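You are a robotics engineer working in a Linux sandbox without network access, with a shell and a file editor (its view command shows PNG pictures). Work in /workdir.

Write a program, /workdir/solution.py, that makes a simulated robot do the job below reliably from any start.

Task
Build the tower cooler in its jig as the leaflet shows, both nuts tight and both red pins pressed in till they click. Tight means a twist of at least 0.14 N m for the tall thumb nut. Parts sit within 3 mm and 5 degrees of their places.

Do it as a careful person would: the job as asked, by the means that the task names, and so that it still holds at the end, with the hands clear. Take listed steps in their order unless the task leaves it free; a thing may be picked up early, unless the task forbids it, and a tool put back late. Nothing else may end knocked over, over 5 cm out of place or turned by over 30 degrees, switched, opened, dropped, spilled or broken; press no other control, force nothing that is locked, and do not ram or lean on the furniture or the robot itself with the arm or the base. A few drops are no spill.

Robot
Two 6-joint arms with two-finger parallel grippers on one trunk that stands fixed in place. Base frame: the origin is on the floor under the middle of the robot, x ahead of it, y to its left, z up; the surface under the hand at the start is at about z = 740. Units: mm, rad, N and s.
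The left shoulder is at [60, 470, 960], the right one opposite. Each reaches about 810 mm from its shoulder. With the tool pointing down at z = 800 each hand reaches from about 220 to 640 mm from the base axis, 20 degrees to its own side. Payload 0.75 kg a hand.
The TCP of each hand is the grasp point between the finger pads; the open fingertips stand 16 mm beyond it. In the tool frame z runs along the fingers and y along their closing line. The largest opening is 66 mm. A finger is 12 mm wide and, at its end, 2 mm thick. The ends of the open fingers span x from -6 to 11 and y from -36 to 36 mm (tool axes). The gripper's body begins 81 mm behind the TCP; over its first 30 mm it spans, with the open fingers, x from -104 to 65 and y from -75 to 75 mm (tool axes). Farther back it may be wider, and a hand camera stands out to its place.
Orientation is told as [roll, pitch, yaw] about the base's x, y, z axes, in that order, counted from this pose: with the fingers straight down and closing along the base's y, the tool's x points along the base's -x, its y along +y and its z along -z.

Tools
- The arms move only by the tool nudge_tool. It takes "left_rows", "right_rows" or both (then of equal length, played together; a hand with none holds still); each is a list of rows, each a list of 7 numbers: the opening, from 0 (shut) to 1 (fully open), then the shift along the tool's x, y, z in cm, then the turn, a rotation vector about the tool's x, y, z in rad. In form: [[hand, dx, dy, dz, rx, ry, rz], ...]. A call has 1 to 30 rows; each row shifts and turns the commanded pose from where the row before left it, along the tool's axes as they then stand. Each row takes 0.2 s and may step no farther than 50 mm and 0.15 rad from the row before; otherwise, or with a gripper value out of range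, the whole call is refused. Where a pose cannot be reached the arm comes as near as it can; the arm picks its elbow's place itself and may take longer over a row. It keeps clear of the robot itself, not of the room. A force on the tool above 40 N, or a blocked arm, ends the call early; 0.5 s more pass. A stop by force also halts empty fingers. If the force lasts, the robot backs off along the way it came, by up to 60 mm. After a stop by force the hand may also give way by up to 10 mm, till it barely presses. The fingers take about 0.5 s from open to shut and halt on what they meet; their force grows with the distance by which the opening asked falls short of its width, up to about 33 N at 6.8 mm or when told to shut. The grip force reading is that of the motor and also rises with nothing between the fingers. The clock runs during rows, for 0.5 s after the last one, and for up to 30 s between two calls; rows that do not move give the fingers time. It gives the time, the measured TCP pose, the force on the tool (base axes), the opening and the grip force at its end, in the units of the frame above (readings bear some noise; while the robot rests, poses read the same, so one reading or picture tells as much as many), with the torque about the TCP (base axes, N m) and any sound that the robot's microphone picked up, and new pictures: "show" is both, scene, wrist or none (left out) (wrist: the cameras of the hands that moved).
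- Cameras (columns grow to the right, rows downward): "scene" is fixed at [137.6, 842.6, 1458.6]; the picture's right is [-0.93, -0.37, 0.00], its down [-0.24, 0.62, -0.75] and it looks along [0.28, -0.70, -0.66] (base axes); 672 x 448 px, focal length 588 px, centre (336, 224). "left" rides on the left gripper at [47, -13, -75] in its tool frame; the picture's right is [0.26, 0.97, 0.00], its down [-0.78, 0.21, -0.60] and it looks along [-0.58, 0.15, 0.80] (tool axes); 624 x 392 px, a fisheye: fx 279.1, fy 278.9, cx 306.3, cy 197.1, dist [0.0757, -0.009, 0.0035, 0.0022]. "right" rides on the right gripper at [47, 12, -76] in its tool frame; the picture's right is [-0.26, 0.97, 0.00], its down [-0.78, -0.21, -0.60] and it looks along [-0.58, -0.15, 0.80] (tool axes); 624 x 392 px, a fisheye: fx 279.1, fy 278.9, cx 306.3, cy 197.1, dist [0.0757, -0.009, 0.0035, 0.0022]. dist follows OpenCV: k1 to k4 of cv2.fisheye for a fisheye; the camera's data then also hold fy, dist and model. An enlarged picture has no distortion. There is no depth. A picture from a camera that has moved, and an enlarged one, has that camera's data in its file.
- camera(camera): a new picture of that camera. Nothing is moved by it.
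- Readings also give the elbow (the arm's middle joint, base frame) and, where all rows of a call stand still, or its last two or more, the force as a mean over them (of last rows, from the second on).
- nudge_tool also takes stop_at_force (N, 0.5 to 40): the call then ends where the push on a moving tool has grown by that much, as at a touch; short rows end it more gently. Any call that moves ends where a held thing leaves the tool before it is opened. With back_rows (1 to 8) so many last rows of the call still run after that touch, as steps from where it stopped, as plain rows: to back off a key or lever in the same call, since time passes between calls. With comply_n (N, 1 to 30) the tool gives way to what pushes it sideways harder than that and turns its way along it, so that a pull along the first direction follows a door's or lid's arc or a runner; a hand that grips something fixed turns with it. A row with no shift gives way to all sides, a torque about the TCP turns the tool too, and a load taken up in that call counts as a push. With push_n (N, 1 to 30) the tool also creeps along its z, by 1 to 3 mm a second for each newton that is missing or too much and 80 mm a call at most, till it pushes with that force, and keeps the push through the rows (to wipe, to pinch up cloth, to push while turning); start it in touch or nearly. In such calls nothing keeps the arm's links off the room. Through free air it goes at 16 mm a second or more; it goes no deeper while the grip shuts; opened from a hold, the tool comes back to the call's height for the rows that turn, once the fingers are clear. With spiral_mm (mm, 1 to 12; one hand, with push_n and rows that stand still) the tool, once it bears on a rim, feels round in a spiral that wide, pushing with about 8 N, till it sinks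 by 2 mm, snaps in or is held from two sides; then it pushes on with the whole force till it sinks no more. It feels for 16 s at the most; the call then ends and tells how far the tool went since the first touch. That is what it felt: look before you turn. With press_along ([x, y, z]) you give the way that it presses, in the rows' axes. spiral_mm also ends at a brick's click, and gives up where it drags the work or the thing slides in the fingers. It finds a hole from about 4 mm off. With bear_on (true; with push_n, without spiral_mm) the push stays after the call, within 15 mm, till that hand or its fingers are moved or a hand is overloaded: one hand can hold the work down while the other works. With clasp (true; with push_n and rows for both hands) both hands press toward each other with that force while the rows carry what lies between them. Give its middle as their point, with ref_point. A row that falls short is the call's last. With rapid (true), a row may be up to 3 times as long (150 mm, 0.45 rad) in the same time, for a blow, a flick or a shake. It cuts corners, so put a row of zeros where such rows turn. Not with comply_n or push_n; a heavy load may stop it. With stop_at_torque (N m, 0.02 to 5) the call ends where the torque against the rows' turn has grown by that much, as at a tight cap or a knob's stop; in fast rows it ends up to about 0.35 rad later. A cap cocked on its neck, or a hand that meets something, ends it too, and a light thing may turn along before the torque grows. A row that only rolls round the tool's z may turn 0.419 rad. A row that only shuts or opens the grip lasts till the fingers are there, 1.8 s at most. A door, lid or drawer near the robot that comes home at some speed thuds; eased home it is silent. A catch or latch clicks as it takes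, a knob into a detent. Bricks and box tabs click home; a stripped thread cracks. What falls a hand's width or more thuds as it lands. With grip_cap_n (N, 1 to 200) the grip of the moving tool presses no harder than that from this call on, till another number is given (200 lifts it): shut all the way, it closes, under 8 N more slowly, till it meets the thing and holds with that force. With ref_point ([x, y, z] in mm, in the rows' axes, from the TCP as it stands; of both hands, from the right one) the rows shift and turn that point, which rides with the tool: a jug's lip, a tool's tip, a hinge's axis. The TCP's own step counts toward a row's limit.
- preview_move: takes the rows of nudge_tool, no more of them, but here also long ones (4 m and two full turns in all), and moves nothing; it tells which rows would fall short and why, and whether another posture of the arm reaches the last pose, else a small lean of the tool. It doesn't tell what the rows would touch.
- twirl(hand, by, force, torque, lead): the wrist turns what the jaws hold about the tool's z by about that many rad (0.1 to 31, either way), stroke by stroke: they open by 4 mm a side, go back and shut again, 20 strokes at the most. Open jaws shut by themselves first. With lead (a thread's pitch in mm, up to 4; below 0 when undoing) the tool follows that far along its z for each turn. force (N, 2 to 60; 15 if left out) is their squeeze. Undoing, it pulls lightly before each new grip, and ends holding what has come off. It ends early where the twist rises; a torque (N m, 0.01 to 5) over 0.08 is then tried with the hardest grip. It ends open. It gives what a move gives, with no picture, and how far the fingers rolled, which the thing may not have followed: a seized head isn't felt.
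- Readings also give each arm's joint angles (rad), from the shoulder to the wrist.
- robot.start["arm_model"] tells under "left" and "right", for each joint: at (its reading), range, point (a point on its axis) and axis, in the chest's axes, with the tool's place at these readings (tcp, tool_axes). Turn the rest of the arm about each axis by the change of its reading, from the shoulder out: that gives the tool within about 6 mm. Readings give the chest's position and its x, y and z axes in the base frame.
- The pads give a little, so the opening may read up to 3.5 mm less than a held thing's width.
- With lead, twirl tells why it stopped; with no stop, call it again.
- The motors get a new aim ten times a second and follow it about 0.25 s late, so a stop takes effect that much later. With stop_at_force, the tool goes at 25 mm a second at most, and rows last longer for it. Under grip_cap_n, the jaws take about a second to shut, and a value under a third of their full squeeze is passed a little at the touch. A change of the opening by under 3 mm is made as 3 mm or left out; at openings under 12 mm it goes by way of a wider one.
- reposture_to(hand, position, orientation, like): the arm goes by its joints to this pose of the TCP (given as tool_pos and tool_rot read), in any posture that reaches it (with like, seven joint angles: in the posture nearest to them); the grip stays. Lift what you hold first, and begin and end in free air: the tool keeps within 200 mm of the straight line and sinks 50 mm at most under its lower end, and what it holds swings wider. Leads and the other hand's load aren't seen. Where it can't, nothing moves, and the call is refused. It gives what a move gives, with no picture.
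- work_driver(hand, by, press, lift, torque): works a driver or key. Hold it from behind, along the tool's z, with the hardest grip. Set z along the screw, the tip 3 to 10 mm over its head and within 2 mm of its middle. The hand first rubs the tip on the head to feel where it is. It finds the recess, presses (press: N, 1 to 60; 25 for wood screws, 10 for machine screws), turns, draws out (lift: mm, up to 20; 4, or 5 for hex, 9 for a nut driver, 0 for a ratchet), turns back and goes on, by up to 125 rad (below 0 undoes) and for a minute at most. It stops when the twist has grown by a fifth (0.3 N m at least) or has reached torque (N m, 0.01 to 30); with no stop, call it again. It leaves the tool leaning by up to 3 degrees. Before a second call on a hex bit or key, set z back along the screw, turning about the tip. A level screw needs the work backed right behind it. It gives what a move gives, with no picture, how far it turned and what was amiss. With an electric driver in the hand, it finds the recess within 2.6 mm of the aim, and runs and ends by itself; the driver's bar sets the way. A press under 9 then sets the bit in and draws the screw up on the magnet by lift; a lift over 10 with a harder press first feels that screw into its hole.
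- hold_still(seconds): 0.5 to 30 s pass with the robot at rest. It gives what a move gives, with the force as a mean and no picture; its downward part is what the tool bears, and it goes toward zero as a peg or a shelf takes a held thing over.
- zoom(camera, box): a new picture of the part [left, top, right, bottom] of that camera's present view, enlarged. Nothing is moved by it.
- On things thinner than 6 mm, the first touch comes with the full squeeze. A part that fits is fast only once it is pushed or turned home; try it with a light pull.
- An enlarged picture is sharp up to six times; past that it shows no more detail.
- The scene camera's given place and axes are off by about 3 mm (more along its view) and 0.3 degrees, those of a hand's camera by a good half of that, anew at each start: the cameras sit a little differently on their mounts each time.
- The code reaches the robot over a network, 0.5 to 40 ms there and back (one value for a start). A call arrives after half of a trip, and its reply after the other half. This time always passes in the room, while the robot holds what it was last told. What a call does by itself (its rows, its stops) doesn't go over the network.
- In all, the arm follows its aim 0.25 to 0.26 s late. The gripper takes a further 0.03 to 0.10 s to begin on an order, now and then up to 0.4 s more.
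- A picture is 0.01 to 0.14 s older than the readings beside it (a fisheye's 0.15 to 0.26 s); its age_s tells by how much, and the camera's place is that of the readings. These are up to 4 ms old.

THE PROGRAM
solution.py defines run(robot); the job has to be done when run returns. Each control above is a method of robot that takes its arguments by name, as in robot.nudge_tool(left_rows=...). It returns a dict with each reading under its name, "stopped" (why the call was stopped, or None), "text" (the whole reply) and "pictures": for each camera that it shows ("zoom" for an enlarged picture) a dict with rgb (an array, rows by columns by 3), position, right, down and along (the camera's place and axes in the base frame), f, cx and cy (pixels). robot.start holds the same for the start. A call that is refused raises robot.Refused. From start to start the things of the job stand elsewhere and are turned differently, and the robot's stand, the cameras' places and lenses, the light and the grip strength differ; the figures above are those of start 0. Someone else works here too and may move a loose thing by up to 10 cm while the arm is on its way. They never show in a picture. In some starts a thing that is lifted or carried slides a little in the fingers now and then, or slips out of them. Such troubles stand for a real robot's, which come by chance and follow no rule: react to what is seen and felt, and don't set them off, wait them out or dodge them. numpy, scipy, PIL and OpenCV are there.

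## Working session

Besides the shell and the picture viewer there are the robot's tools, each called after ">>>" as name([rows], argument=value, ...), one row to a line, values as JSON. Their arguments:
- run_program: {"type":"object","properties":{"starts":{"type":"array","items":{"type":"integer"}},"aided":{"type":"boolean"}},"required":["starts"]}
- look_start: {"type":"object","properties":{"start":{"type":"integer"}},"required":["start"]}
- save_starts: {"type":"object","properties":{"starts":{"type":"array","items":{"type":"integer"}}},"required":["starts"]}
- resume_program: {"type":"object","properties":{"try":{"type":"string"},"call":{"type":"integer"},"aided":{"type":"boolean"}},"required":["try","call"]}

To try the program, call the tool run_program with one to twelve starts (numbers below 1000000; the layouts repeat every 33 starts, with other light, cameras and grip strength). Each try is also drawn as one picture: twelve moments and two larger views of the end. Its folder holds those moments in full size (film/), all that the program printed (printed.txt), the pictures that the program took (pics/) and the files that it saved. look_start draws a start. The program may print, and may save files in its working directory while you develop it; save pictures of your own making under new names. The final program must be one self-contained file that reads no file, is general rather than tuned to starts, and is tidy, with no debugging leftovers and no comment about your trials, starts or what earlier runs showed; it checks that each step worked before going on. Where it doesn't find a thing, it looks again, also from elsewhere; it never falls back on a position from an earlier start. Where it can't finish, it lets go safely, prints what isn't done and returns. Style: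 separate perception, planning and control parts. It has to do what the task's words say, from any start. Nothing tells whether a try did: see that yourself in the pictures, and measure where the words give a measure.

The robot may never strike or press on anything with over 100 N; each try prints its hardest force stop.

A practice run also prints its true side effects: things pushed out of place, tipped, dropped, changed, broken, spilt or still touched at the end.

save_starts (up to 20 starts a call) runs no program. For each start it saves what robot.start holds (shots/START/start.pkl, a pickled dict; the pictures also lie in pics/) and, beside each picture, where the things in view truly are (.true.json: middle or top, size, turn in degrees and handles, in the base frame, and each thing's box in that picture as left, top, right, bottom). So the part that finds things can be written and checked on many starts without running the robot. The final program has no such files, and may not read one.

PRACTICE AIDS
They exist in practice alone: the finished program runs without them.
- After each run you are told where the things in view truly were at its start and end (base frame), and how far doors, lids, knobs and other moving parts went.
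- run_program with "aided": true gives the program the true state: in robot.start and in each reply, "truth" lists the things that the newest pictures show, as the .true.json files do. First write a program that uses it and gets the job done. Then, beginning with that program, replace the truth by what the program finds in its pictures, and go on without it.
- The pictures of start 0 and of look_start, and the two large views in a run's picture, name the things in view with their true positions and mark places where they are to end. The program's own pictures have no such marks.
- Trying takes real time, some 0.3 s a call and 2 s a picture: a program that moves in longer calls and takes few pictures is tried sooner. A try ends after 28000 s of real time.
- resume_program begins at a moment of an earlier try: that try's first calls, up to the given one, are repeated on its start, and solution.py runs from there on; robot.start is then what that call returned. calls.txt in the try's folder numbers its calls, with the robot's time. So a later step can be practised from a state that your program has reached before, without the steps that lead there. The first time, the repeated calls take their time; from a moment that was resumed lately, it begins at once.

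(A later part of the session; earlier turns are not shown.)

```bash
cd /workdir; cat src/i_handle.py; cat src/k_job.py
```

```text
# =====================================================================================
# Control: taking, moving and seating parts
# =====================================================================================

class Misplaced(Mishap):
    """A thing is not where it was thought to be."""

    def __init__(self, thing, news="is not where it was"):
        super().__init__(f"the {thing.kind} {news}")
        self.thing = thing


class Handler:
    """Does single moves with the parts, each measured from close by."""

    def __init__(self, scout, planner, tower):
        self.scout, self.planner, self.tower, self.world, self.jig = scout, planner, tower, scout.world, tower.jig

    def see_closely(self, arm, thing):
        """Measure a thing anew from where the hand is."""
        radius = max(thing.shape.radius + 22, 60 * (thing.parent is self.jig))
        world, view = self.world, arm.look(thing.middle(), radius)
        if thing.parent is self.jig:
            self.tower.see(view, thing)
        elif thing.parent:
            world.observe(view, thing.parent)
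        before = thing.where()  # dev
        kind, fit = thing.kind, world.match(view, thing) if thing.parent else match_lying(world, view, thing)
        if thing.parent is None and kind.round and Finder(world, view).reconsider(thing, fit):
            raise Mishap(f"the {kind} lies otherwise than it seemed")
        if fit.score >= 0.35:
            world.accept(view, thing, fit)
        debug("pick fit", thing.kind, round(fit.score, 2), fit.samples, show(gap(before, thing.where())))
        debug_view(world, view, "pick")
        if fit.score < 0.35 and thing not in self.tower.parts.values():
            raise Misplaced(thing)
        if kind in PLATES:
            sort_plates(world, [Finder(world, view)])
            if thing.kind is not kind:
                raise Mishap(f"what looked like the {kind} is the {thing.kind}")

    def rise_clear(self, arm, least=20):
        """Go straight up till the hand and its load are free of all things."""
        room, chain, T = Room(self.world, floor=TABLE - 20), arm.chain, arm.chain.pose(arm.planned())
        rise = next((height for height in range(least, 130, 5) if room.clearance(
            chain, chain.joints(shift(z=height) @ T), arm.hand.width, 8, arm.hand.load) > 7), least + 40)
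        arm.line(shift(z=rise) @ T, 60)

    def pick(self, arm, thing, grip):
        world, hand, chain = self.world, arm.hand, arm.chain
        room, T = Room(world, [thing]), thing.where() @ grip.T
        before = chain.joints(T @ shift(z=-Planner.BACK_OFF))
        roomy = (g for g in (8, 6.5) if room.clearance(chain, chain.joints(T), grip.width + 2 * g) > 3)
        gap_mm = next(roomy, Planner.PICK_GAP)
        opening = min(grip.width + 2 * gap_mm, FULL_OPENING)
        wide_view = grip.width < 20 and thing.parent is None and room.clearance(chain, before, FULL_OPENING) > 7
        arm.opening = FULL_OPENING if wide_view else opening
        arm.travel(Room(world), before)
        self.see_closely(arm, thing)
        T, arm.opening = thing.where() @ grip.T, opening
        hand.shunned.append(T)
        arm.line(T @ shift(z=-28))
        free = min(arm.ease(T @ shift(z=-20)), 4)
        for back in (12, 5, 0, 0, 0, 0):
            if arm.ease(T @ shift(z=-back)) > free + 4.5:
                arm.ease(hand.where(), False)
                break
            if not back and norm((hand.where() - T)[:2, 3]) < 1.5:
                break
        if gap(T, hand.where())[2] < -7:
            arm.line(T @ shift(z=-Planner.BACK_OFF))
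            if thing.parent:
                raise Mishap(f"the hand met something on its way to the {thing.kind}")
            raise Misplaced(thing)
        hand.shunned.pop()
        slid = gap(T, hand.where()) * (1, 0, 1, 0, 1, 0)
        arm.set_opening(0)
        debug("gripped", hand.width, arm.reply[arm.name + "_grasp_force"], show(gap(T, hand.where())))
        if not -min(5, grip.width / 3) < hand.width - grip.width < 3:
            arm.set_opening(max(opening, hand.width + 8))
            arm.line(T @ shift(z=-Planner.BACK_OFF))
            raise Misplaced(thing)
        thing.T = inv(grip.T @ step(slid))
        world.put(thing, thing.T, play_in_grip(thing, (1.5, 0.8, 1.5), (1.5, 3, 2)), hand)
        self.rise_clear(arm)

    def hold_for(self, holds):
        """The best of the part's poses for the grip that it is held in, or None."""
        index = holds.cheapest()
        return index and holds.parts[index[0], index[2]]

    def release(self, arm):
        arm.set_opening(arm.hand.width + 2 * Planner.RELEASE_GAP + 2)

    def lay_down(self, arm, thing, *choices):
        """Put the held part on the table or into the rack, at the best pose of the first list that has one in reach."""
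        world, hand, room = self.world, arm.hand, Room(self.world)
        see_load(world, arm.look(thing.middle(), thing.shape.radius + 20), thing)
        holds = (self.planner.laying(room, hand, thing.kind, poses, present_grip(hand)) for poses in choices if poses)
        W = next((W for W in map(self.hold_for, holds) if W is not None), None)
        if W is None:
            raise Mishap(f"the {thing.kind} cannot be put down as it is held")
        rack = world.all(RACK)[0]
        slot = inv(rack.T) @ W
        racked = thing.kind is PIPE and norm(slot[:2, 3]) < max(RACK_PLACES) + 1
        arm.travel(room, arm.chain.joints(shift(z=45 if racked else 25) @ W @ inv(thing.T)))
        if racked:
            world.observe(arm.look(rack.middle(), 90), rack)
            W = rack.T @ slot
        T = W @ inv(thing.T)
        free = [arm.ease(shift(z=height) @ T) for height in ((40, 35, 28, 21, 14) if racked else (15,))][0]
        for height in (7, 1, -3, -6):
            if arm.ease(shift(z=height) @ T, height > 0) > free + 2:
                break
        W = shift(*(thing.where() - W)[:2, 3]) @ W
        self.release(arm)
        world.put(thing, *((slot, 4 * PIPE_IN_SLOT, rack) if racked else (W, on_table(W, 2, 3))))
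        arm.line(shift(z=30) @ hand.where(), 80, rest=1)

    def put_aside(self, arm):
        """Lay the load down near by: in one of its rests if the grip allows, else as it is held."""
        planner, room, thing = self.planner, Room(self.world), arm.hand.load
        rests = planner.resting_poses(room, thing, thing.middle())
        self.lay_down(arm, thing, rests, planner.leaving_poses(room, thing))

    def touch(self, hand, thing, T):
        """Bring the nearly shut fingertips down on the thing; T is the tool's pose as the thing is thought to lie."""
        arm, on_thing = self.scout.call(hand), inv(thing.where()) @ T
        arm.opening = 30.0
        arm.travel(Room(self.world), arm.chain.joints(shift(z=30) @ T))
        self.see_closely(arm, thing)
        T, arm.opening = pose(T[:3, :3], (thing.where() @ on_thing)[:3, 3]), POKING_OPENING
        free = np.median([arm.ease(shift(z=height) @ T, height < 14) for height in (20, 14, 9, 5)])
        for height in (2, -1, -4, -7):
            if arm.ease(shift(z=height) @ T, height > 0) > free + 2.5:
                break
        return arm, T

    def drag(self, thing, hand, T, pull):
        """Draw a thing that no grip reaches nearer, with the fingertips on its top."""
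        debug("DRAG", thing.kind, thing.middle(), hand.name, pull, np.degrees(lean_of(T)))
        arm, T = self.touch(hand, thing, T)
        T[2, 3] = hand.where()[2, 3]
        arm.wipe(T, pull, 14)
        debug("wiped", (hand.where() - T)[:3, 3], arm.force())
        self.world.put(thing, shift(*(hand.where() - T)[:2, 3]) @ thing.T, on_table(thing.T, 5, 10))
        arm.reposture(hand.reading)
        arm.line(shift(z=35) @ hand.where(), 60)
        self.scout.find_again(thing)

    def poke(self, seat, pushes):
        """Push the seat's part down with the fingertips, harder each time, till it clicks."""
        thing, room = self.tower.parts[seat], Room(self.world, [self.tower.parts[seat]])
        spot = thing.top_spots()[:1]
        pokes = [(*best_poke(room, hand, spot, (30 * UP, -4 * UP), 36), hand) for hand in self.world.hands]
        _, T, hand = min(pokes, key=lambda poke: poke[0] + 0.3 * self.scout.arm_of(poke[2]).parked)
        if T is None:
            raise Mishap(f"the {thing.kind} cannot be pushed down")
        debug("poke", hand.name, np.degrees(lean_of(T)))
        arm, T = self.touch(hand, thing, T)
        aim, drift = T[:2, 3].copy(), np.zeros(2)
        for push in pushes:
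            if not arm.clicks and norm(drift) < 4:
                T[:3, 3] = *(T[:2, 3] - drift), hand.where()[2, 3]
                arm.press([T] * 3, [-push * UP] * 3)
                drift = hand.where()[:2, 3] - aim
                debug("pushed", push, hand.where()[:3, 3] - thing.top_spots()[0], arm.force(), arm.clicks, drift)
        arm.line(shift(z=35) @ T, 60)
        arm.set_opening(30)

    def line_up(self, arm, thing, seat):
        """Bring the held part over its seat and measure both; gives the twin of the seat's pose that it faces."""
        world, hand, chain = self.world, arm.hand, arm.chain
        W = self.hold_for(self.planner.seating(Room(world), hand, seat, self.jig.T @ seat.T, present_grip(hand)))
        if W is None:
            if not thing.kind.round:
                hand.shunned += [self.jig.T @ seat.T @ twin @ inv(thing.T) for twin in thing.kind.twins]
            raise Mishap(f"the {thing.kind} cannot be seated as it is held")
        target = inv(self.jig.T) @ W
        T = self.jig.T @ shift(seat.aside, 0, seat.entry + 28) @ target @ inv(thing.T)
        if thing.kind in PLATES:
            beside = shift(*(-40 * unit(T[:3, 0] * (1, 1, 0)))) @ T
            T = beside if np.isfinite(chain.strain(beside)) else T
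        arm.travel(Room(world), chain.joints(T))
        self.measure(arm, thing, seat)
        return target

    def measure(self, arm, thing, seat):
        """Measure the held part and the tower in one picture; gives how far the seat's mouth is off its place."""
        seat_middle = carry(self.jig.T @ seat.T, (0, 0, seat.entry / 2))
        view = arm.look((thing.middle() + seat_middle) / 2, max(thing.shape.radius + 15, 60))
        see_load(self.world, view, thing)
        self.tower.see(view)
        bias = self.tower.bias(view, seat)
        debug_view(self.world, view, "over")
        return bias

    def insert(self, arm, thing, seat, target, wider):
        """Lower the held part into its seat till it meets something or may be let go; gives whether it is in."""
        def tool(height, x=0.0, y=0.0, yaw=0.0):
            return self.jig.T @ shift(x, y, height) @ target @ pose(rot_z(yaw)) @ inv(thing.T)

        def offset():
            debug("  at", (inv(self.jig.T) @ thing.where() - target)[:3, 3], np.degrees(gap(self.jig.T @ target, thing.where())[3:]), arm.force(), arm.hand.width)
            return (inv(self.jig.T) @ thing.where() - target)[:3, 3]

        def rub(height, size, push):
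            turn = np.linspace(0, 4 * np.pi, 13)
            ways = np.c_[np.cos(turn), np.sin(turn), rad(0.5) * np.sin(1.5 * turn)]
            ways *= size * np.abs(np.sin(turn / 4))[:, None] ** 0.5
            arm.press([tool(height, *way) for way in ways], [np.r_[0.2 * way[:2], -push] for way in ways])
            debug("rubbed", size)

        chain, room, free = arm.chain, Room(self.world), []
        lowest = next((h for h in np.arange(0, seat.short, 2.0)
                       if room.clearance(chain, chain.joints(tool(h)), arm.hand.width + 8, 3) > 1.5), seat.short)
        arm.line(tool(seat.entry + 23), 80)
        for aim in seat.entry + np.array([17, 12, 8, 5, 4, 3.2, 2.4, 1.6]):
            free.append(arm.ease(tool(aim)))
            now = offset()
            if free[-1] > 8 and now[2] > aim + 4:
                return False
            if len(free) == 2:
                target = shift(*self.measure(arm, thing, seat)) @ target
            if len(free) > 3 and (norm(now[:2]) < 0.9 or now[2] < seat.entry + 1.2):
                break
        now, free, rubs, push = now[2], np.median(free), 0, 0.0
        while aim > -9 and now > lowest + (2.2 if push > 2.5 else 1 if lowest else -5):
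            aim -= min(4.5 if now > seat.entry - 6 or now < 16 else 8, max(now - lowest, 3))
            push = arm.ease(tool(aim), push < 1.5) - free
            now = before = offset()[2]
            if push > 3 and now > lowest + 2.2 or now - aim > 12:
                if rubs < 2:
                    rubs += 1
                    rub(now, 1 + rubs + wider, 2 + rubs)
                    now, push = offset()[2], arm.force()[2] - free
                    aim = now - max(push, 1.5)
                if now > before - 1 and rubs == 2:
                    break
        if not -3.5 < now - lowest < min(3.5, 0.55 * seat.entry):
            return False
        if thing.kind.round:
            self.measure(arm, thing, seat)
        return norm(offset()[:2]) < 4.5

    def seat_part(self, arm, thing, seat):
        def tool(height, aside=0.0):
            return self.jig.T @ shift(aside, 0, height) @ target @ inv(thing.T)

        target = self.line_up(arm, thing, seat)
        for wider in (0, 0.5, 1):
            if not all(arm.chain.reaches(tool(height)) for height in (seat.short, seat.entry + 17)):
                break
            if self.insert(arm, thing, seat, target, wider):
                self.release(arm)
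                self.tower.enter(seat, thing, target)
                arm.line(shift(z=35) @ arm.hand.where(), 80, rest=1)
                return
            arm.line(tool(seat.entry + 30, seat.aside), 60)
        arm.hand.shunned.append(tool(0))
        raise Mishap(f"the {thing.kind} would not go into its seat")

    def views_of(self, thing, aslant):
        """Yield views of a thing in the jig: from where the hand is (unless aslant), then from elsewhere."""
        def dislike(way):
            return slant(way, aslant or rad(30)) + 12 * self.world.hidden(thing, middle + 200 * way)

        arm, other = sorted(self.scout.arms, key=lambda arm: arm.parked)
        middle, radius, earlier = thing.middle(), max(thing.shape.radius + 20, 70), [arm.hand.where()]
        seen = carry(inv(arm.hand.where() @ arm.hand.mount.T), middle)
        if not aslant and norm(seen) < min(260, 1.6 * seen[2]):
            yield arm.look(middle, radius)
        for hand in (arm.hand, arm.hand, other.hand, other.hand):
            view = self.scout.visit(hand, middle, 200, radius + 20, earlier, dislike)
            earlier.append(hand.where())
            if view:
                yield view

    def inspect(self, seat, height=0.0, aslant=0.0):
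        """Whether the seat's part is this high over its home; to count as elsewhere, it has to show there twice."""
        tower, thing, sightings = self.tower, self.tower.parts[seat], []
        for view in self.views_of(thing, aslant):
            if tower.locate(view, seat, height):
                if tower.sits(seat, height) or any(norm(gap(T, thing.T)[:3]) < 3 for T in sightings):
                    return tower.sits(seat, height)
                sightings.append(thing.T)
        if not sightings:
            raise Misplaced(tower.parts.pop(seat))
        thing.T = sightings[-1]
        return False


# =====================================================================================
# The job, step by step
# =====================================================================================

class Job:
    """Takes the leaflet's steps one after the other."""

    def __init__(self, robot):
        self.robot, self.world, self.to_do, self.done = robot, World(robot.start), leaflet_steps(), []
        self.arms = [Arm(robot, self.world, hand) for hand in self.world.hands]
        self.scout = Scout(self.world, self.arms)
        self.planner = Planner(self.world, self.scout.table)
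        self.tower = self.handler = self.seat = self.trouble = None

    def mishaps(self):
        """What is worth another try; that includes a picture which leaves a fit without an answer."""
        return Mishap, self.robot.Refused, ArithmeticError, ValueError, cv2.error

    def persist(self, action, *args, tries=10):
        """Do the action; after a mishap, find out how things stand and do it again."""
        self.trouble = None
        for _ in range(tries):
            try:
                if self.trouble:
                    self.recover()
                return action(*args)
            except self.mishaps() as trouble:
                print(f"{trouble}; trying again")
                debug("TROUBLE", repr(trouble), "" if isinstance(trouble, Mishap) else traceback.format_exc())
                self.trouble = trouble
        raise Stuck(str(self.trouble))

    def recover(self):
        """Free the hands, and find what has gone astray."""
        astray = [self.trouble.thing] if isinstance(self.trouble, Misplaced) else []
        for arm in self.arms:
            astray += self.free(arm)
        for thing in astray:
            self.scout.find_again(thing)

    def free(self, arm):
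        """Lift the hand clear and put its load down; gives a list of what it has lost."""
        if arm.parked or self.handler is None:
            return []
        arm.reposture(arm.hand.reading)
        lost = self.account_for(arm.hand.load) if arm.hand.load and not arm.holds() else []
        self.handler.rise_clear(arm, max(20, int(TABLE + 110 - arm.hand.where()[2, 3])))
        if arm.hand.load:
            self.handler.put_aside(arm)
        return lost

    def account_for(self, thing):
        """A part that has slipped is looked for in its seat if it was over it; else it is astray."""
        seat, T = self.seat or self.to_do[0], inv(self.tower.jig.T) @ thing.where()
        target = min(seat.T @ seat.kind.twins, key=lambda twin: norm(gap(twin, T)[3:]))
        if thing.kind is seat.kind and norm((T - target)[:2, 3]) < 4:
            self.tower.enter(seat, thing, target)
            return []
        self.world.forget(thing)
        return [thing]

    def loose(self, kind):
        """The parts of the kind that are still to be built in; one that is stuck in the jig comes first."""
        things = [thing for thing in self.world.all(kind) if thing not in self.tower.parts.values()]
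        return [thing for thing in things if thing.parent is self.tower.jig] or things

    def relay(self, thing, move):
        debug("MOVE", thing.kind, thing.middle(), move.hand.name, "relay", round(move.cost, 1), move.target[:3, 3], "lean", np.degrees(lean_of(thing.where() @ move.grip.T)).round(), np.degrees(lean_of(move.grip.T)).round())
        arm = self.scout.call(move.hand)
        self.handler.pick(arm, thing, move.grip)
        self.handler.lay_down(arm, thing, [move.target])

    def clear_around(self, thing):
        """Carry off one of the loose parts next to the thing; gives whether there was a way to."""
        seats = {seat.kind: seat for seat in self.to_do}
        for other in neighbours(self.world, thing, 40):
            move = other.kind in seats and self.planner.moves(other, seats[other.kind])[1]()
            if move and norm(move.target[:2, 3] - thing.middle()[:2]) > 170:
                self.relay(other, move)
                return True
        return False

    def bring_nearer(self, thing, move):
        """Carry the thing by the move or, without one, drag it or make room for that; gives whether there was a way."""
        if move:
            self.relay(thing, move)
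            return True
        plan = self.planner.drag(thing)
        if plan is None and self.clear_around(thing):
            return True
        plan = plan or self.planner.drag(thing, True)
        if plan:
            self.handler.drag(thing, *plan)
        return plan is not None

    def make_way(self):
        """Move the parts that the growing tower would shut in to where they can be reached."""
        planner, jig, left = self.planner, self.tower.jig, []
        for index, seat in enumerate(self.to_do):
            tower = [carry(jig.T @ other.home, other.kind.shape.cloud) for other in self.to_do[:index]]
            for _ in range(10 * (self.to_do[index - 1].kind is not seat.kind)):
                near = [thing for thing in self.loose(seat.kind)
                        if thing not in left and norm(thing.middle() - jig.middle()) < 260]
                thing = next((thing for thing in near if planner.shut_in(thing, tower)), None)
                if thing is None:
                    break
                debug("RESCUE", thing.kind, thing.middle())
                if not self.bring_nearer(thing, planner.moves(thing, seat, tower)[1]()):
                    left.append(thing)

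    def fetch(self, seat):
        """Get a part for the seat into a grip in which it can be seated."""
        for _ in range(12):
            if not self.scout.seek(seat.kind, sum(other.kind is seat.kind for other in self.tower.parts) + 1):
                raise Stuck(f"no {seat.kind} was found")
            things = self.loose(seat.kind)
            thing, move, direct = self.planner.choose(things, seat)
            if move and direct:
                debug("MOVE", thing.kind, thing.middle(), move.hand.name, "direct", round(move.cost, 1), "lean", np.degrees(lean_of(thing.where() @ move.grip.T)).round(), np.degrees(lean_of(move.grip.T)).round())
                arm = self.scout.call(move.hand)
                self.handler.pick(arm, thing, move.grip)
                return arm, thing
            if not any(self.bring_nearer(other, move) for other in ([thing] if move else things)):
                break
        raise Misplaced(things[0], "seems to be out of reach")

    def fit_part(self, seat):
        """Seat the part unless it is there, check it, and fasten it if it is a nut or a pin."""
        handler, tower, self.seat = self.handler, self.tower, seat
        if seat not in tower.parts:
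            handler.seat_part(*self.fetch(seat), seat)
        sits = handler.inspect(seat, seat.travel)
        if not sits and not seat.travel and tower.in_line(seat):
            handler.poke(seat, (4, 7))
            sits = handler.inspect(seat)
        if not sits and not (seat.travel and tower.in_line(seat)):
            tower.parts.pop(seat)
            raise Mishap(f"the {seat.kind} does not sit in its place")
        if seat.travel:
            (screw_down if seat.kind is NUT else press_home)(handler, seat)
        tower.settle(seat)

    def take_step(self, seat):
        """Fit a part, after checking the loose ones that it will shut in, and after a mishap the last one too."""
        if seat not in self.tower.parts:
            for other in self.done:
                if not other.travel and (seat.covers(other) or self.trouble and other is self.done[-1]):
                    self.fit_part(other)
        self.fit_part(seat)

    def prepare(self):
        """Calibrate the hands, find all things, and move those that the tower would shut in."""
        self.persist(self.scout.survey, tries=4)
        self.tower = Tower(self.world)
        self.handler = Handler(self.scout, self.planner, self.tower)
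        self.persist(self.make_way)

    def advance(self):
        """Take the next step."""
        for arm in self.arms:
            arm.clicks = 0
        self.persist(self.take_step, self.to_do[0])
        self.done.append(self.to_do.pop(0))

    def withdraw(self):
        """Put down what is still held, and take both hands away."""
        for arm, again in itertools.product(self.arms, range(3)):
            try:
                if again or self.to_do:
                    self.free(arm)
                self.scout.park(arm)
            except self.mishaps() as trouble:
                print(trouble)


def run(robot):
    job = Job(robot)
    try:
        job.prepare()
        while job.to_do:
            job.advance()
    except Exception as trouble:
        print(f"Giving up: {trouble}")
    job.withdraw()
    print("Not done: " + ", ".join(seat.kind.name for seat in job.to_do) if job.to_do else "The cooler is built.")
```

```bash
cd /workdir; cat src/b_parts.py; cat src/d_edges.py; cat dev/x_dbg.py; cat dev/x_run1.py
```

```text
# =====================================================================================
# The things of the job: their shapes, where they can be gripped and where they belong
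# =====================================================================================

def twice(half):
    return Shape().add(half, pose()).add(half, pose(rot_z(np.pi)))


def comb(shape, slots, half_slot, half_length, y, z, bevel=(0.0, 0.0)):
    """Teeth along x, with slots between them whose mouths are bevelled."""
    sides = [-half_length, *(x + s * half_slot for x in slots for s in (-1, 1)), half_length]
    for a, b in zip(sides[::2], sides[1::2]):
        left = [(a + bevel[0], z[1]), (a, z[1] - bevel[1])] if a > -half_length and bevel[0] else [(a, z[1])]
        right = [(b, z[1] - bevel[1]), (b - bevel[0], z[1])] if b < half_length and bevel[0] else [(b, z[1])]
        shape.prism([(a, z[0]), (b, z[0]), *right, *left], 1, *y)
    return shape


PIPE_PLACES = (-16.0, 0.0, 16.0)
RACK_PLACES = (-37.0, 0.0, 37.0)
LEG, STUD, PEG, PIPE_LENGTH = 32.0, 56.0, 17.0, 109.0
PACK_HEIGHT, JIG_FLOOR, JIG_TOP = 8.65, 6.3, 46.7


def jig_shape():
    half = Shape().prism([(66.2, JIG_FLOOR), (76.1, JIG_FLOOR), (76.1, 15.5), (69, 15.5), (66.2, 8)], 1, -16, 16)
    half.prism([(35.5, JIG_FLOOR), (42.1, JIG_FLOOR), (42.1, JIG_TOP), (37.1, JIG_TOP), (35.5, 42.3)], 0, -27, 27)
    comb(half, PIPE_PLACES, 3.25, 27, (20.5, 35.5), (JIG_FLOOR, JIG_TOP), (1.7, 2.9))
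    return twice(half.box(11.6, (55, 76.7), (0, 2), open_below=True)).box(80, 55.1, (1.2, JIG_FLOOR - 0.1))


def rack_shape():
    half = comb(Shape().box(46.8, (35.6, 42), (4, 35.7)), RACK_PLACES, 4.0, 46.8, (20.5, 35.6), (4, 35.7))
    return twice(half.box(11.6, (45, 66.7), (0, 1.3), open_below=True)).box(49.8, 45, (0, 4))


def block_shape():
    half = Shape().box(11.6, (38.8, 60.5), (0, 1.3), open_below=True).ring((0, 21.4, 15.5), 3.0)
    return twice(half).box(12.5, 38.8, (0, 15.5))


def leaflet_shape():
    """The origin is the middle of the board's foot; it leans back along x."""
    board = Shape().box((0, 3), 215, (0, 380))
    return Shape().add(board, pose(rot_y(rad(28.5)))).box((0, 200), 215, (0, 3), drawn=False)


def base_shape():
    half = Shape().box((25.3, 66), 11.6, (0, 3.5)).rod((STUD, 0, 3.5), (STUD, 0, 30), 2.75).ring((STUD, 0, 31), 2.1)
    for y in (20, -20):
        half.line((0, y, 0), (25.3, y, 0), (25.3, y, 9.2))
    block = twice(half).box(25.3, 20, (0, 9.2), drawn=False)
    return comb(block, PIPE_PLACES, 3.1, 25.3, (-20, 20), (9.2, 14.2), (1.0, 2.8))


def pipe_shape():
    bend = [(0, LEG - 11.2 * (1 - np.sin(a)), 14.2 - 11.2 * np.cos(a)) for a in np.linspace(0, np.pi / 2, 4)]
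    half, path = Shape(), [(0, 0, 3), *bend, (0, LEG, 101.2)]
    for a, b in zip(path, path[1:]):
        half.rod(a, b, 2.85)
    return twice(half.rod(path[-1], (0, LEG, PIPE_LENGTH), 2.85, 0.8))


def bridge_shape():
    half = Shape().box((46, 66), 11.9, (0, 10.6)).ring((STUD, 0, 15.5), 3.55)
    return twice(half).box(66, 14.8, (10.6, 15.5)).box(20.9, 14, (15.5, 35.7))


def nut_shape():
    shape = Shape().rod((0, 0, 0), (0, 0, 20), 7).rod((0, 0, 20.5), (0, 0, 32.6), 11)
    for z, radius in ((0, 7), (0, 3.2), (20.5, 11), (32.6, 11), (33, 3.2)):
        shape.ring((0, 0, z), radius)
    return shape


def plate_shape(height, hole):
    shape = Shape().box(25, 45, (0, height))
    for x, y in itertools.product(PIPE_PLACES, (-LEG, LEG)):
        shape.ring((x, y, height), hole)
    return shape


def cover_shape():
    half = Shape().ring((PEG, 0, 8), 2.85)
    for y in (-15, 15):
        half.rod((PEG, y, 8), (PEG, y, 13), 2.45).rod((PEG, y, 13), (PEG, y, 16), 2.45, 1.0)
    return plate_shape(8.0, 3.55).add(twice(half), pose())


def fan_shape():
    """The lip points along -x."""
    shape = Shape().box(7.4, 30, (0, 60.3)).box((-25.9, 7.4), 22.3, (60.6, 63.7)).box((0.5, 7.4), 14, (63.7, 81.5))
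    for y in (-15.1, 0, 15.1):
        shape.ring((-16.5, y, 63.7), 2.9)
    return shape.ring((-7.4, 0, 30), 28.2, (1, 0, 0), 32).ring((7.4, 0, 30), 28.2, (1, 0, 0), 32)


def pin_shape():
    shape = Shape().rod((0, 0, 0), (0, 0, 2.7), 0.9, 2.35).rod((0, 0, 2.7), (0, 0, 9.5), 2.35)
    shape.rod((0, 0, 9.5), (0, 0, 20.7), 7.05).rod((0, 0, 20.7), (0, 0, 22.7), 7.05, 5.55)
    return shape.ring((0, 0, 9.5), 7.05).ring((0, 0, 22.7), 5.55)


FINGER_TIP, FULL_OPENING, POKING_OPENING = 16.0, 66.0, 4.0
CAMERA_PLACES = ((47.0, 12.5, -75.5), (47.0, -12.5, -75.5))


def finger_shape():
    """The finger on the tool's +y side, shut: solids between cross sections (z, x limits, y limits)."""
    sections = [(FINGER_TIP, (-5.3, 5.3), (0, 2)), (-30, (-20, 17.5), (3.3, 22.3)), (-45, (-25, 28), (4.5, 24.7)),
                (-58, (-26, 25), (5.5, 25.3)), (-58.1, (-20, 20), (6, 25.3)), (-72, (-20, 20), (6.5, 25.3))]
    corners = [[(x, y, z) for x in xs for y in ys] for z, xs, ys in sections]
    return Shape().hull(corners[0] + corners[1]).hull(sum(corners[1:4], [])).hull(corners[4] + corners[5])


def palm_shape():
    """The rest of the gripper: rail, camera, bracket and wrist."""
    shape = Shape().box(20, 75, (-96, -73)).box((-27, 33), 75, (-102, -96)).box((20, 42), 18, (-92, -80))
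    shape.box((41, 66), 24, (-93, -70)).box((-106, 0), 24, (-150, -98))
    return shape.rod((0, 0, -100), (0, 0, -135), 30).rod((0, 0, -135), (0, 0, -235), 42)


FINGERS = [finger_shape().done(), Shape().add(finger_shape(), np.diag([1.0, -1, 1, 1])).done()]
PALM = palm_shape().done()
FOREARM = Shape().rod((0, 0, 0), (0, 0, 300), 40).done()


def fingers_at(opening):
    return [(finger, shift(y=side * opening / 2)) for finger, side in zip(FINGERS, (1, -1))]


class Grip:
    """The tool's pose in a part's axes, the width between the pads, and how little it is liked."""

    def __init__(self, T, width, cost):
        self.T, self.width, self.cost = T, width, cost


def grips(spot, closing, width, leans, bite=0.0, cost=0.0, down=(0, 0, -1.0)):
    """Grips that lean by these degrees about the closing line.

    The fingertips end `bite` beyond the spot; without one, their lower corners are level with it."""
    found, closing, down = [], np.array(closing, float), np.array(down, float)
    for lean in rad(np.array(leans, float)):
        z = rot_vec(closing * lean) @ down
        tip = spot + (bite * z if bite else -5.5 * abs(np.sin(lean)) * down)
        for y in (closing, -closing):
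            found.append(Grip(pose(np.c_[np.cross(y, z), y, z], tip - FINGER_TIP * z), width, cost))
    return found


class Kind:
    """A sort of thing.

    `turns` counts the turns about z that leave the shape as it was; `rests` are its poses on a table,
    the usual one first."""

    def __init__(self, name, shape, count=1, turns=2, rests=(pose(),), holds=(), pitch=3.5):
        self.name, self.shape, self.count = name, shape.done(pitch), count
        self.rests = [shift(z=-carry(rest, self.shape.corners)[:, 2].min()) @ rest for rest in rests]
        self.twins = np.array([pose(rot_z(2 * np.pi * k / turns)) for k in range(turns)])
        self.round = turns > 2
        self.foot = self.shape.cloud[self.shape.cloud[:, 2] < 12][::3]
        self.grips = [Grip(grip.T, grip.width, grip.cost + self.blindness(grip)) for grip in holds]

    def blindness(self, grip):
        """How badly the hand's camera sees the held part: its foot hidden by the fingers, or a round one end on."""
        hidden = [np.any([finger.hides(carry(inv(U), eye), carry(inv(grip.T @ U), self.foot), 1.0)
                          for finger, U in fingers_at(grip.width)], axis=0) for eye in CAMERA_PLACES]
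        aside = np.arccos(abs(unit(carry(grip.T, CAMERA_PLACES[0]) - self.shape.middle)[2]))
        return 8 * np.mean(hidden) ** 2 + 12 * self.round * np.exp(-(aside / rad(32)) ** 2)

    def nearest_rest(self, W):
        """The way to rest on a table that is nearest to the pose W."""
        return max((rest @ twin for rest in self.rests for twin in self.twins), key=lambda rest: rest[2, :3] @ W[2, :3])

    def __repr__(self):
        return self.name


UPRIGHT, LYING, ON_SIDE, OVERTURNED = pose(), pose(rot_y(rad(90))), pose(rot_x(rad(90))), pose(rot_x(np.pi))
X_LINE, Y_LINE, Z_LINE = np.eye(3)
LEANS = (0, -7, 7, -14, 14, -21, 21, -28, 28, -35, 35, -42, 42)
SIDE_LEANS = np.array([50, 62, 76, 90, 105, 120])
PLATE_GRIPS = [g for y in (0, -12, 12) for g in grips((0, y, 1.2), X_LINE, 50, LEANS, cost=abs(y) / 8)]
PLATE_GRIPS += [g for y, z in ((0, 4.2), (-14, 4.2), (14, 4.2), (-26, 2), (26, 2))
                for g in grips((0, y, z), X_LINE, 50, LEANS, cost=5 + abs(y) / 8)]

NUT_HEAD, FAN_HOLE = 22.0, shift(-16.5, 0, 60.6)

JIG = Kind("jig", jig_shape())
RACK = Kind("pipe rack", rack_shape())
BLOCK = Kind("pin block", block_shape())
LEAFLET = Kind("leaflet", leaflet_shape(), turns=1, pitch=12)
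BASE = Kind("base", base_shape(), rests=(UPRIGHT, ON_SIDE), holds=[
    *(g for y in (0, -6, 6, -11, 11) for g in grips((0, y, 5.5), X_LINE, 50.6, LEANS, cost=abs(y) / 8)),
    *grips((0, 0, 2), Y_LINE, 40, LEANS, cost=1),
    *(g for side in (1, -1) for g in grips((0, -14 * side, 11), X_LINE, 50.6, side * SIDE_LEANS, 2, 3))])
PIPE = Kind("heat pipe", pipe_shape(), 3, rests=(LYING,), holds=(
    grips((0, LEG, 86), Y_LINE, 6, (*LEANS, -49, 49), bite=6)
    + [g for z in (85, 70) for g in grips((0, LEG, z), Y_LINE, 6, (-60, -52, -45, 45, 52, 60), 0.3, 4.0)]
    + [g for z in (35, 80) for side in (1, -1) for g in grips((0, LEG, z), Y_LINE, 6, side * SIDE_LEANS[1:], 1.2, 4.0)]
    + [g for side in (1, -1) for g in grips((0, 0, 3), Z_LINE, 6, LEANS[::2], 1.2, 4.0, side * X_LINE)]))
BRIDGE = Kind("bridge", bridge_shape(), rests=(UPRIGHT, ON_SIDE, OVERTURNED), holds=[
    *(g for z in (22, 27) for g in grips((0, 0, z), X_LINE, 42, LEANS, cost=(z - 22) / 8)),
    *(g for side in (1, -1) for g in grips((0, 0, 28.5), X_LINE, 42, side * SIDE_LEANS[:4], 4, 2)),
    *grips((0, 0, 22), Y_LINE, 28, LEANS, cost=1), *grips((STUD, 0, 4), X_LINE, 20, range(120, 241, 15), 2, 5)])
NUT = Kind("thumb nut", nut_shape(), 2, 24, (LYING, UPRIGHT, OVERTURNED, pose(rot_y(rad(79)))), holds=(
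    grips((0, 0, 26.5), Y_LINE, NUT_HEAD, range(0, 136, 5), bite=5)
    + grips((0, 0, 30), Y_LINE, NUT_HEAD, range(10, 35, 3), 3.5, 1.0)
    + grips((0, 0, 16.5), Z_LINE, 33, [0], 4, 1.0, X_LINE) + grips((0, 0, 9), Y_LINE, 14, (75, 90, 105), 4, 3.0)))
COPPER_PACK = Kind("copper pack", plate_shape(8.4, 3.35), 2, holds=PLATE_GRIPS)
ALUMINIUM_PACK = Kind("aluminium pack", plate_shape(8.4, 3.35), 5, holds=PLATE_GRIPS)
COVER = Kind("cover", cover_shape(), holds=PLATE_GRIPS)
FAN = Kind("fan", fan_shape(), 2, 1, (UPRIGHT, LYING, pose(rot_y(rad(-73))), ON_SIDE, inv(ON_SIDE)), (
    grips((4, 0, 66.5), X_LINE, 7, LEANS) + grips((4, 0, 68.5), Y_LINE, 28, LEANS, cost=1)
    + grips((4, 0, 73), Y_LINE, 28, (-60, -50, 50, 60), 0.3, 3) + grips((4, 0, 75), Y_LINE, 28, (73, 85), 3, 3)
    + [g for side in (1, -1) for g in grips((4, -6 * side, 74), X_LINE, 7, side * SIDE_LEANS[:2], 3, 3)]
    + [g for side in (1, -1) for g in grips((0, -24 * side, 30), X_LINE, 15, side * SIDE_LEANS[2:], 4, 3)]
    + grips((-18, 0, 62.1), Z_LINE, 3.2, LEANS[:9], 3, 4, X_LINE)
    + grips((0, 0, 30), Y_LINE, 60, (*-SIDE_LEANS, *SIDE_LEANS[:3]), 3, 6)))
PIN = Kind("red pin", pin_shape(), 2, 24, (LYING, OVERTURNED), pitch=2.5,
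           holds=grips((0, 0, 16), Y_LINE, 14, range(0, 136, 5), bite=2.5))
FIXTURES = (JIG, RACK, BLOCK, LEAFLET)
PACKS = (COPPER_PACK, ALUMINIUM_PACK)
PLATES = (*PACKS, COVER)
PARTS = (BASE, PIPE, BRIDGE, NUT, *PLATES, FAN, PIN)


class Seat:
    """Where a part is brought to in the jig (T), and where it ends (home).

    It first meets its `guide` `entry` above T, and may be let go `short` above T, to slide down. A nut
    or pin then has `travel` to go. A fan comes from `aside`, with its foot tilted away from the fins."""

    def __init__(self, kind, guide, x, z, entry, short=0.0, travel=0.0, yaw=0.0, aside=0.0):
        self.kind, self.guide, self.entry = kind, guide, entry
        self.short, self.travel, self.aside = short, travel, aside
        self.home = pose(rot_z(yaw), (x, 0, z))
        self.T = shift(z=travel) @ self.home
        if kind is FAN:
            self.T = self.home @ FAN_HOLE @ pose(rot_y(rad(-1.3))) @ inv(FAN_HOLE)
        self.mouth = (self.T @ FAN_HOLE if kind is FAN else self.T)[:3, 3] + entry * UP

    def covers(self, other):
        """Whether this part locks the other one, which till then only stands or hangs in its place."""
        same_side = self.home[0, 3] * other.home[0, 3] > 0
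        return self.kind is BRIDGE and other.kind is PIPE or self.kind is PIN and other.kind is FAN and same_side


def leaflet_steps():
    """The seats in the leaflet's order."""
    base, pipes, bridge, packs = 7.4, 16.6, 12.0, 47.5
    tips, cover = pipes + PIPE_LENGTH, packs + 7 * PACK_HEIGHT
    plates = [COPPER_PACK] * 2 + [ALUMINIUM_PACK] * 5 + [COVER]
    return [Seat(BASE, None, 0, base, JIG_TOP - base, 6),
            *(Seat(PIPE, None, x, pipes, JIG_TOP - pipes, 6) for x in PIPE_PLACES[::-1]),
            Seat(BRIDGE, BASE, 0, bridge, 26.5, 14),
            *(Seat(NUT, BASE, x, bridge + 15, 5.5, travel=6.3) for x in (-STUD, STUD)),
            *(Seat(kind, PIPE, 0, z, tips - z, min(20, cover - z))
              for kind, z in zip(plates, packs + PACK_HEIGHT * np.arange(8))),
            *(Seat(FAN, COVER, side * (PEG - FAN_HOLE[0, 3]), cover + 8 - FAN_HOLE[2, 3], 8, yaw=yaw, aside=side * 5)
              for side, yaw in ((1, 0), (-1, np.pi))),
            *(Seat(PIN, COVER, side * PEG, cover + 1.6, 6.5, travel=3) for side in (1, -1))]


# =====================================================================================
# Perception: fitting shapes to the edges of a picture
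# =====================================================================================

class View:
    """A pinhole picture. `at` is where its camera is thought to be, in the base frame."""

    BINS = 8

    def __init__(self, picture, at):
        self.rgb = picture["rgb"]
        self.f, self.centre = picture["f"], np.array([picture["cx"], picture["cy"]]) - 0.5
        self.size = np.array(self.rgb.shape[1::-1])
        self.at = at
        self.screens = []
        self.tone = cv2.GaussianBlur(np.sqrt((self.rgb.astype(np.float32) + 6) / 261), (0, 0), 0.8)
        self._maps = {}

    def pixels(self, points):
        """Where points, given in the camera's axes, show."""
        return points[..., :2] / np.maximum(points[..., 2:], 1.0) * self.f + self.centre

    def project(self, points):
        return self.pixels(carry(inv(self.at), points))

    def inside(self, uv, border=3):
        return ((uv > border) & (uv < self.size - 1 - border)).all(-1)

    def on_level(self, uv, z):
        """The point at height z that shows at the pixel."""
        ray = np.insert((np.asarray(uv, float) - self.centre) / self.f, 2, 1.0, axis=-1) @ self.at[:3, :3].T
        return self.at[:3, 3] + ray * (z - self.at[2, 3]) / np.minimum(ray[..., 2:], -0.05)

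    def edge_maps(self, scale):
        """For each edge direction, how clearly such an edge passes near each coarse pixel."""
        if scale not in self._maps:
            tone = cv2.resize(self.tone, None, fx=1 / scale, fy=1 / scale, interpolation=cv2.INTER_AREA)
            gx, gy = (cv2.Sobel(tone, cv2.CV_32F, *d, scale=1 / 8) for d in ((1, 0), (0, 1)))
            c, s = (gx * gx - gy * gy).sum(2), 2 * (gx * gy).sum(2)
            power = np.hypot(c, s) + 1e-9
            clear = power / (power + 0.035 ** 2)
            maps = []
            for a in np.arange(self.BINS) * 2 * np.pi / self.BINS:
                agree = np.maximum((c * np.float32(np.cos(a)) + s * np.float32(np.sin(a))) / power, 0)
                response = cv2.GaussianBlur(clear * agree ** 3, (0, 0), 0.8)
                maps.append(response - 0.6 * cv2.GaussianBlur(response, (0, 0), 4))
            self._maps[scale] = np.array(maps)
        return self._maps[scale]


def edge_samples(view, shape, T, others=(), count=500, pitch=3.0):
    """Points on the shape's visible outline (its own axes), their pixels and the edge normals.

    T is the shape's pose in the camera's axes; `others` lists (shape, pose, margin) in those axes."""
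    eye = inv(T)[:3, 3]
    pieces = shape.outline(eye)
    ends = carry(T, pieces)
    length = np.linalg.norm(np.diff(view.pixels(ends), axis=1)[:, 0], axis=1)
    length = np.minimum(length, 1500) * (ends[..., 2].min(1) > 15)
    total = np.cumsum(length)
    marks = np.arange(0.5, total[-1], max(pitch, total[-1] / (3 * count)))
    index = np.searchsorted(total, marks)
    t = 1 - (total[index] - marks) / length[index]
    along = pieces[index, 1] - pieces[index, 0]
    points = pieces[index, 0] + t[:, None] * along
    seen = carry(T, points)
    uv = view.pixels(seen)
    keep = np.flatnonzero(view.inside(uv))
    keep = keep[~shape.hides(eye, points[keep])]
    for other, U, margin in (*view.screens, *others):
        if len(keep):
            back = inv(U)
            keep = keep[~other.hides(back[:3, 3], carry(back, seen[keep]), margin)]
    if len(keep) > count:
        keep = keep[np.linspace(0, len(keep) - 1, count).astype(int)]
    tangent = unit(view.pixels(carry(T, points[keep] + 0.01 * unit(along[keep]))) - uv[keep])
    return points[keep], uv[keep], tangent[:, ::-1] * (1, -1)


def edge_peaks(view, uv, normals, reach, most=4):
    """The offsets and strengths of the clearest edges across each sample."""
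    offsets = np.arange(-reach - 2, reach + 3, dtype=float)
    profile = 0
    for side in (-1.3, 0, 1.3):
        at = (uv + side * normals[:, ::-1] * (1, -1))[:, None] + offsets[:, None] * normals[:, None]
        profile = profile + cv2.remap(view.tone, at.astype(np.float32), None, cv2.INTER_LINEAR,
                                      borderMode=cv2.BORDER_REPLICATE)
    slope = np.linalg.norm(profile[:, 2:] - profile[:, :-2], axis=2) / 6
    before, here, after = slope[:, :-2], slope[:, 1:-1], slope[:, 2:]
    strength = np.where((here > before) & (here >= after), here, 0)
    place = offsets[2:-2] + np.clip(0.5 * (before - after) / np.minimum(before - 2 * here + after, -1e-6), -.5, .5)
    best = np.argsort(-strength, axis=1)[:, :most]
    strength = np.take_along_axis(strength, best, 1) ** 2
    return np.take_along_axis(place, best, 1), strength / (strength + 0.02 ** 2)


def edge_slopes(view, T, points, normals):
    """How far each sample moves across its edge for a small step of the shape."""
    seen = carry(T, points)
    g = np.c_[normals, -(normals * seen[:, :2]).sum(1) / seen[:, 2]] * view.f / seen[:, 2:] @ T[:3, :3]
    return np.c_[g, np.cross(points, g)]


class Fit:
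    """A fitted pose in the camera's axes, what the picture tells of it, and how well it matches."""

    def __init__(self, T, info=None, score=0.0, samples=0):
        self.T, self.score, self.samples = T, score, samples
        self.info = np.zeros((6, 6)) if info is None else info


def fit_edges(view, shape, T, doubt, others=(), reach=8, prior=None):
    """Move the shape from T, within the covariance `doubt`, till its outline lies on the picture's edges."""
    prior = T if prior is None else prior
    pull = np.linalg.inv(doubt)
    for window in [r for r in (24, 12, 6) if r < 1.5 * reach] + [3]:
        points, uv, normals = edge_samples(view, shape, T, others)
        if len(points) < 12:
            return Fit(T)
        place, strength = edge_peaks(view, uv, normals, window + 1)
        for sigma in window * np.array([0.6, 0.45, 0.33, 0.25, 0.25]):
            moved = ((view.pixels(carry(T, points)) - uv) * normals).sum(1)
            miss = place - moved[:, None]
            weight = strength * np.exp(-0.5 * (miss / sigma) ** 2)
            share = weight / (weight.sum(1, keepdims=True) + 0.15)
            J = edge_slopes(view, T, points, normals)
            trust = min(1.0, 60 / len(points)) / max(sigma, 0.75) ** 2
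            info = J.T @ (J * share.sum(1)[:, None]) * trust
            push = J.T @ (share * miss).sum(1) * trust
            T = T @ step(np.linalg.solve(info + pull, push - pull @ gap(prior, T)))
    return Fit(T, info, float((strength * np.exp(-0.5 * (miss / 1.1) ** 2)).max(1).mean()), len(points))


def bins_of(normals):
    return np.round(np.arctan2(normals[:, 1], normals[:, 0]) * View.BINS / np.pi).astype(int) % View.BINS


class Slider:
    """Slides samples over coarse maps, by up to `reach` pixels."""

    def __init__(self, maps, scale, reach):
        self.scale, self.reach = scale, int(np.ceil(reach / scale))
        wide = np.pad(maps, ((0, 0), *[(2 * self.reach + 1,) * 2] * 2))
        self.windows = np.lib.stride_tricks.sliding_window_view(wide, (2 * self.reach + 1,) * 2, (1, 2))

    def best(self, uv, layers):
        """The best shift of the samples, each on its layer of the maps, and its score."""
        xy = np.round((uv + 0.5) / self.scale - 0.5).astype(int) + self.reach + 1
        xy = np.clip(xy, 0, np.array(self.windows.shape[2:0:-1]) - 1)
        total = self.windows[layers, xy[:, 1], xy[:, 0]].sum(0)
        row, col = divmod(int(total.argmax()), len(total))
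        return np.array([col - self.reach, row - self.reach]) * self.scale, float(total[row, col]) / len(uv)


def slide_match(view, uv, normals, reach, scale):
    return Slider(view.edge_maps(scale), scale, reach).best(uv, bins_of(normals))


def seek(view, shape, T, doubt, others=(), start=None, most=200):
    """Find the shape within the covariance about T: coarsely first, up to `most` pixels from the start."""
    start = T if start is None else start
    points, uv, normals = edge_samples(view, shape, start, others, 200)
    if len(points) < 12:
        return Fit(T)
    J = edge_slopes(view, start, points, normals)
    reach = min(3 * np.sqrt(np.percentile(np.einsum("ij,jk,ik->i", J, doubt, J), 90)), most)
    if reach > 8:
        slide, _ = slide_match(view, uv, normals, reach, 2 if reach < 30 else 4)
        weight = 20 / len(points)
        start = start @ step(np.linalg.solve(weight * J.T @ J + np.linalg.inv(doubt), weight * J.T @ (normals @ slide)))
    return fit_edges(view, shape, start, doubt, others, min(reach, 12), T)
import pickle, time, os, sys, traceback
np.set_printoptions(precision=2,suppress=True,linewidth=200)
_LOG=[None]; _ST=dict(calls=0,t=0.0,views=0,job=None,t0=time.time())
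def debug(*a):
    if _LOG[0] is None: _LOG[0]=open('log.txt','w',buffering=1)
    print('[%d %.0f]'%(_ST['calls'],_ST['t']),*a,file=_LOG[0])
def show(d): return np.r_[d[:3],np.degrees(d[3:])].round(1)
def debug_view(world,v,tag):
    im=(255*(v.rgb/255.)**.7).astype('u1'); shown=[]
    for t in world.things:
        if t.kind is LEAFLET or (isinstance(t.parent,Hand) and t.parent is not v.hand): continue
        T=world.expect(v,t)[0]
        m=carry(T,t.shape.middle)
        if m[2]<0 or np.abs(v.pixels(m)-312).max()>312+t.shape.radius*v.f/max(m[2],20): continue
        shown.append((t.kind.name,T,'held' if t.parent is v.hand else t.parent and t.parent.kind.name))
        P,uv,n=edge_samples(v,t.shape,T,world.in_front(v,t.shape,T,(t,)),count=500,pitch=5)
        for x,y in uv.round().astype(int): im[y:y+2,x:x+1]=(0,255,0) if t.parent is v.hand else (255,0,255)
    cv2.putText(im,'%d %s'%(_ST['calls'],tag),(4,16),0,.6,(255,255,0),2)
    os.makedirs('ov',exist_ok=True); _ST['views']+=1
    cv2.imwrite('ov/%04d_%s%d.jpg'%(_ST['calls'],tag,_ST['views']%10),im[...,::-1],[1,92])
    os.makedirs('raw',exist_ok=True)
    pickle.dump(dict(jpg=cv2.imencode('.jpg',v.rgb[...,::-1],[1,95])[1],f=v.f,centre=v.centre,at=v.at,things=shown,screens=[T for _,T,_ in v.screens],hand=v.hand.name,mount=v.hand.mount.T),open('raw/%04d_%s%d.pkl'%(_ST['calls'],tag,_ST['views']%10),'wb'))
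class Spy:
    def __init__(self,robot): self.r=robot; self.start=robot.start; self.Refused=robot.Refused
    def __getattr__(self,name):
        def call(**k):
            out=getattr(self.r,name)(**k); _ST['calls']+=1; _ST['t']=out.get('t',_ST['t']); _ST['last']=out
            extra={a:b for a,b in out.items() if not a.startswith(('left_','right_','chest')) and a not in('t','text','pictures','truth','stopped') and 'joints allow' not in a and 'times; it' not in a and 'so far' not in a}
            if extra: debug('EXTRA',name,extra)
            if out.get('stopped'): debug('STOPPED',name,out['stopped'])
            return out
        return call
_KINDS={k.name:k for k in FIXTURES+PARTS}
class _P(pickle.Pickler):
    def persistent_id(self,o):
        if isinstance(o,Spy): return ('robot',)
        if isinstance(o,Kind): return ('kind',o.name)
        if isinstance(o,type) and o.__name__ in globals() and globals()[o.__name__] is o and o.__module__==Kind.__module__: return ('class',o.__name__)
        for k in _KINDS.values():
            if o is k.shape: return ('shape',k.name)
    def reducer_override(self,o):
        c=type(o)
        if not isinstance(o,type) and c.__module__==Kind.__module__ and c is not Kind and hasattr(o,'__dict__') and not callable(o):
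            return object.__new__,(c,),o.__dict__
        return NotImplemented
def save_state(job,name):
    for a in job.arms: a.reply={k:v for k,v in a.reply.items() if k not in('pictures','truth','arm_model')}
    job.trouble=None
    with open(name,'wb') as f: _P(f).dump((job,_ST['calls']))
def load_state(name,robot):
    class U(pickle.Unpickler):
        def persistent_load(self,p): return robot if p[0]=='robot' else _KINDS[p[1]] if p[0]=='kind' else _KINDS[p[1]].shape if p[0]=='shape' else globals()[p[1]]
    job,_ST['calls']=U(open(name,'rb')).load()
    for h in job.world.hands: h.chain.offset=h.offset
    return job
def checkpoint(job):
    n=19-len(job.to_do); save_state(job,'ck_%02d.pkl'%n); debug('CHECKPOINT',n,'call',_ST['calls'],'cpu %.0f'%time.process_time(),'wall %.0f'%(time.time()-_ST['t0']))

_ARM=[]
def debug_arm(a):
    _ARM.append((_ST['calls'],a.name,a.command.copy(),a.goal.copy(),a.hand.reading.copy(),a.heading.copy(),a.trailing(a.goal),a.reply[a.name+'_force'],a.reply[a.name+'_torque'],a.hand.load and a.hand.load.kind.name))
def upgrade(job):
    new=leaflet_steps(); n=19-len(job.to_do)
    job.tower.parts={next(q for q in new if q.kind is s.kind and norm((q.home-s.home)[:3,3])<2):t for s,t in job.tower.parts.items()}
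    job.to_do,job.done,job.seat,job.trouble=new[n:],new[:n],None,None
    for t in job.world.things: t.__dict__.setdefault('tints',[]); t.__dict__.setdefault('thread',None)
    for a in job.arms: a.clicks=0
    job.scout.riddles=[]
def begin(robot):
    """A fresh job, or the one named in resume.txt when the robot's clock has run."""
    if robot.start.get('t',0)>1:
        job=load_state(open('/workdir/resume.txt').read().strip(),robot); debug('RESUMED',len(job.to_do)); upgrade(job)
        for a in job.arms: a.reply=dict(a.reply,**robot.start)
        if not hasattr(job,'scene_lens'): job.scene_lens=pickle.load(open('/workdir/shots/%s/start.pkl'%open('/workdir/resume.txt').read().split('start')[1].split('/')[0],'rb'))['pictures']['scene']
        return job,False
    job=Job(robot); job.scene_lens={k:v for k,v in robot.start['pictures']['scene'].items() if k!='rgb'}
    return job,True
def finish():
    pickle.dump(_ARM,open('arm.pkl','wb'))

def peek(job,tag,point,radius=60):
    import json
    lens=job.scene_lens
    C=camera_pose(lens); m=carry(inv(C),point); uv=m[:2]/m[2]*lens['f']+(lens['cx'],lens['cy']); h=radius*lens['f']/m[2]
    im=job.robot.zoom(camera='scene',box=[float(v) for v in (uv[0]-h,uv[1]-h,uv[0]+h,uv[1]+h)])['pictures']['zoom']['rgb']
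    im=(255*(im/255.)**.8).astype('u1'); cv2.putText(im,'%d %s'%(_ST['calls'],tag),(4,16),0,.6,(255,255,0),2)
    os.makedirs('ov',exist_ok=True); cv2.imwrite('ov/%04d_peek.jpg'%_ST['calls'],im[...,::-1],[1,92])
def run(robot):
    robot=Spy(robot); job,fresh=begin(robot)
    try:
        if fresh:
            job.prepare()
            for h in job.world.hands: debug(h.name,np.degrees(h.offset.value),show(gap(h.given_mount,h.mount.T)))
        while job.to_do:
            checkpoint(job)
            job.advance()
            peek(job,'done',job.tower.jig.T[:3,3]+(0,0,70),110)
        checkpoint(job)
    except Exception as e:
        debug(traceback.format_exc()); print(repr(e), 'at step', 19-len(job.to_do))
    try: job.withdraw()
    except Exception as e: debug(traceback.format_exc()); print(repr(e))
    finish()
```

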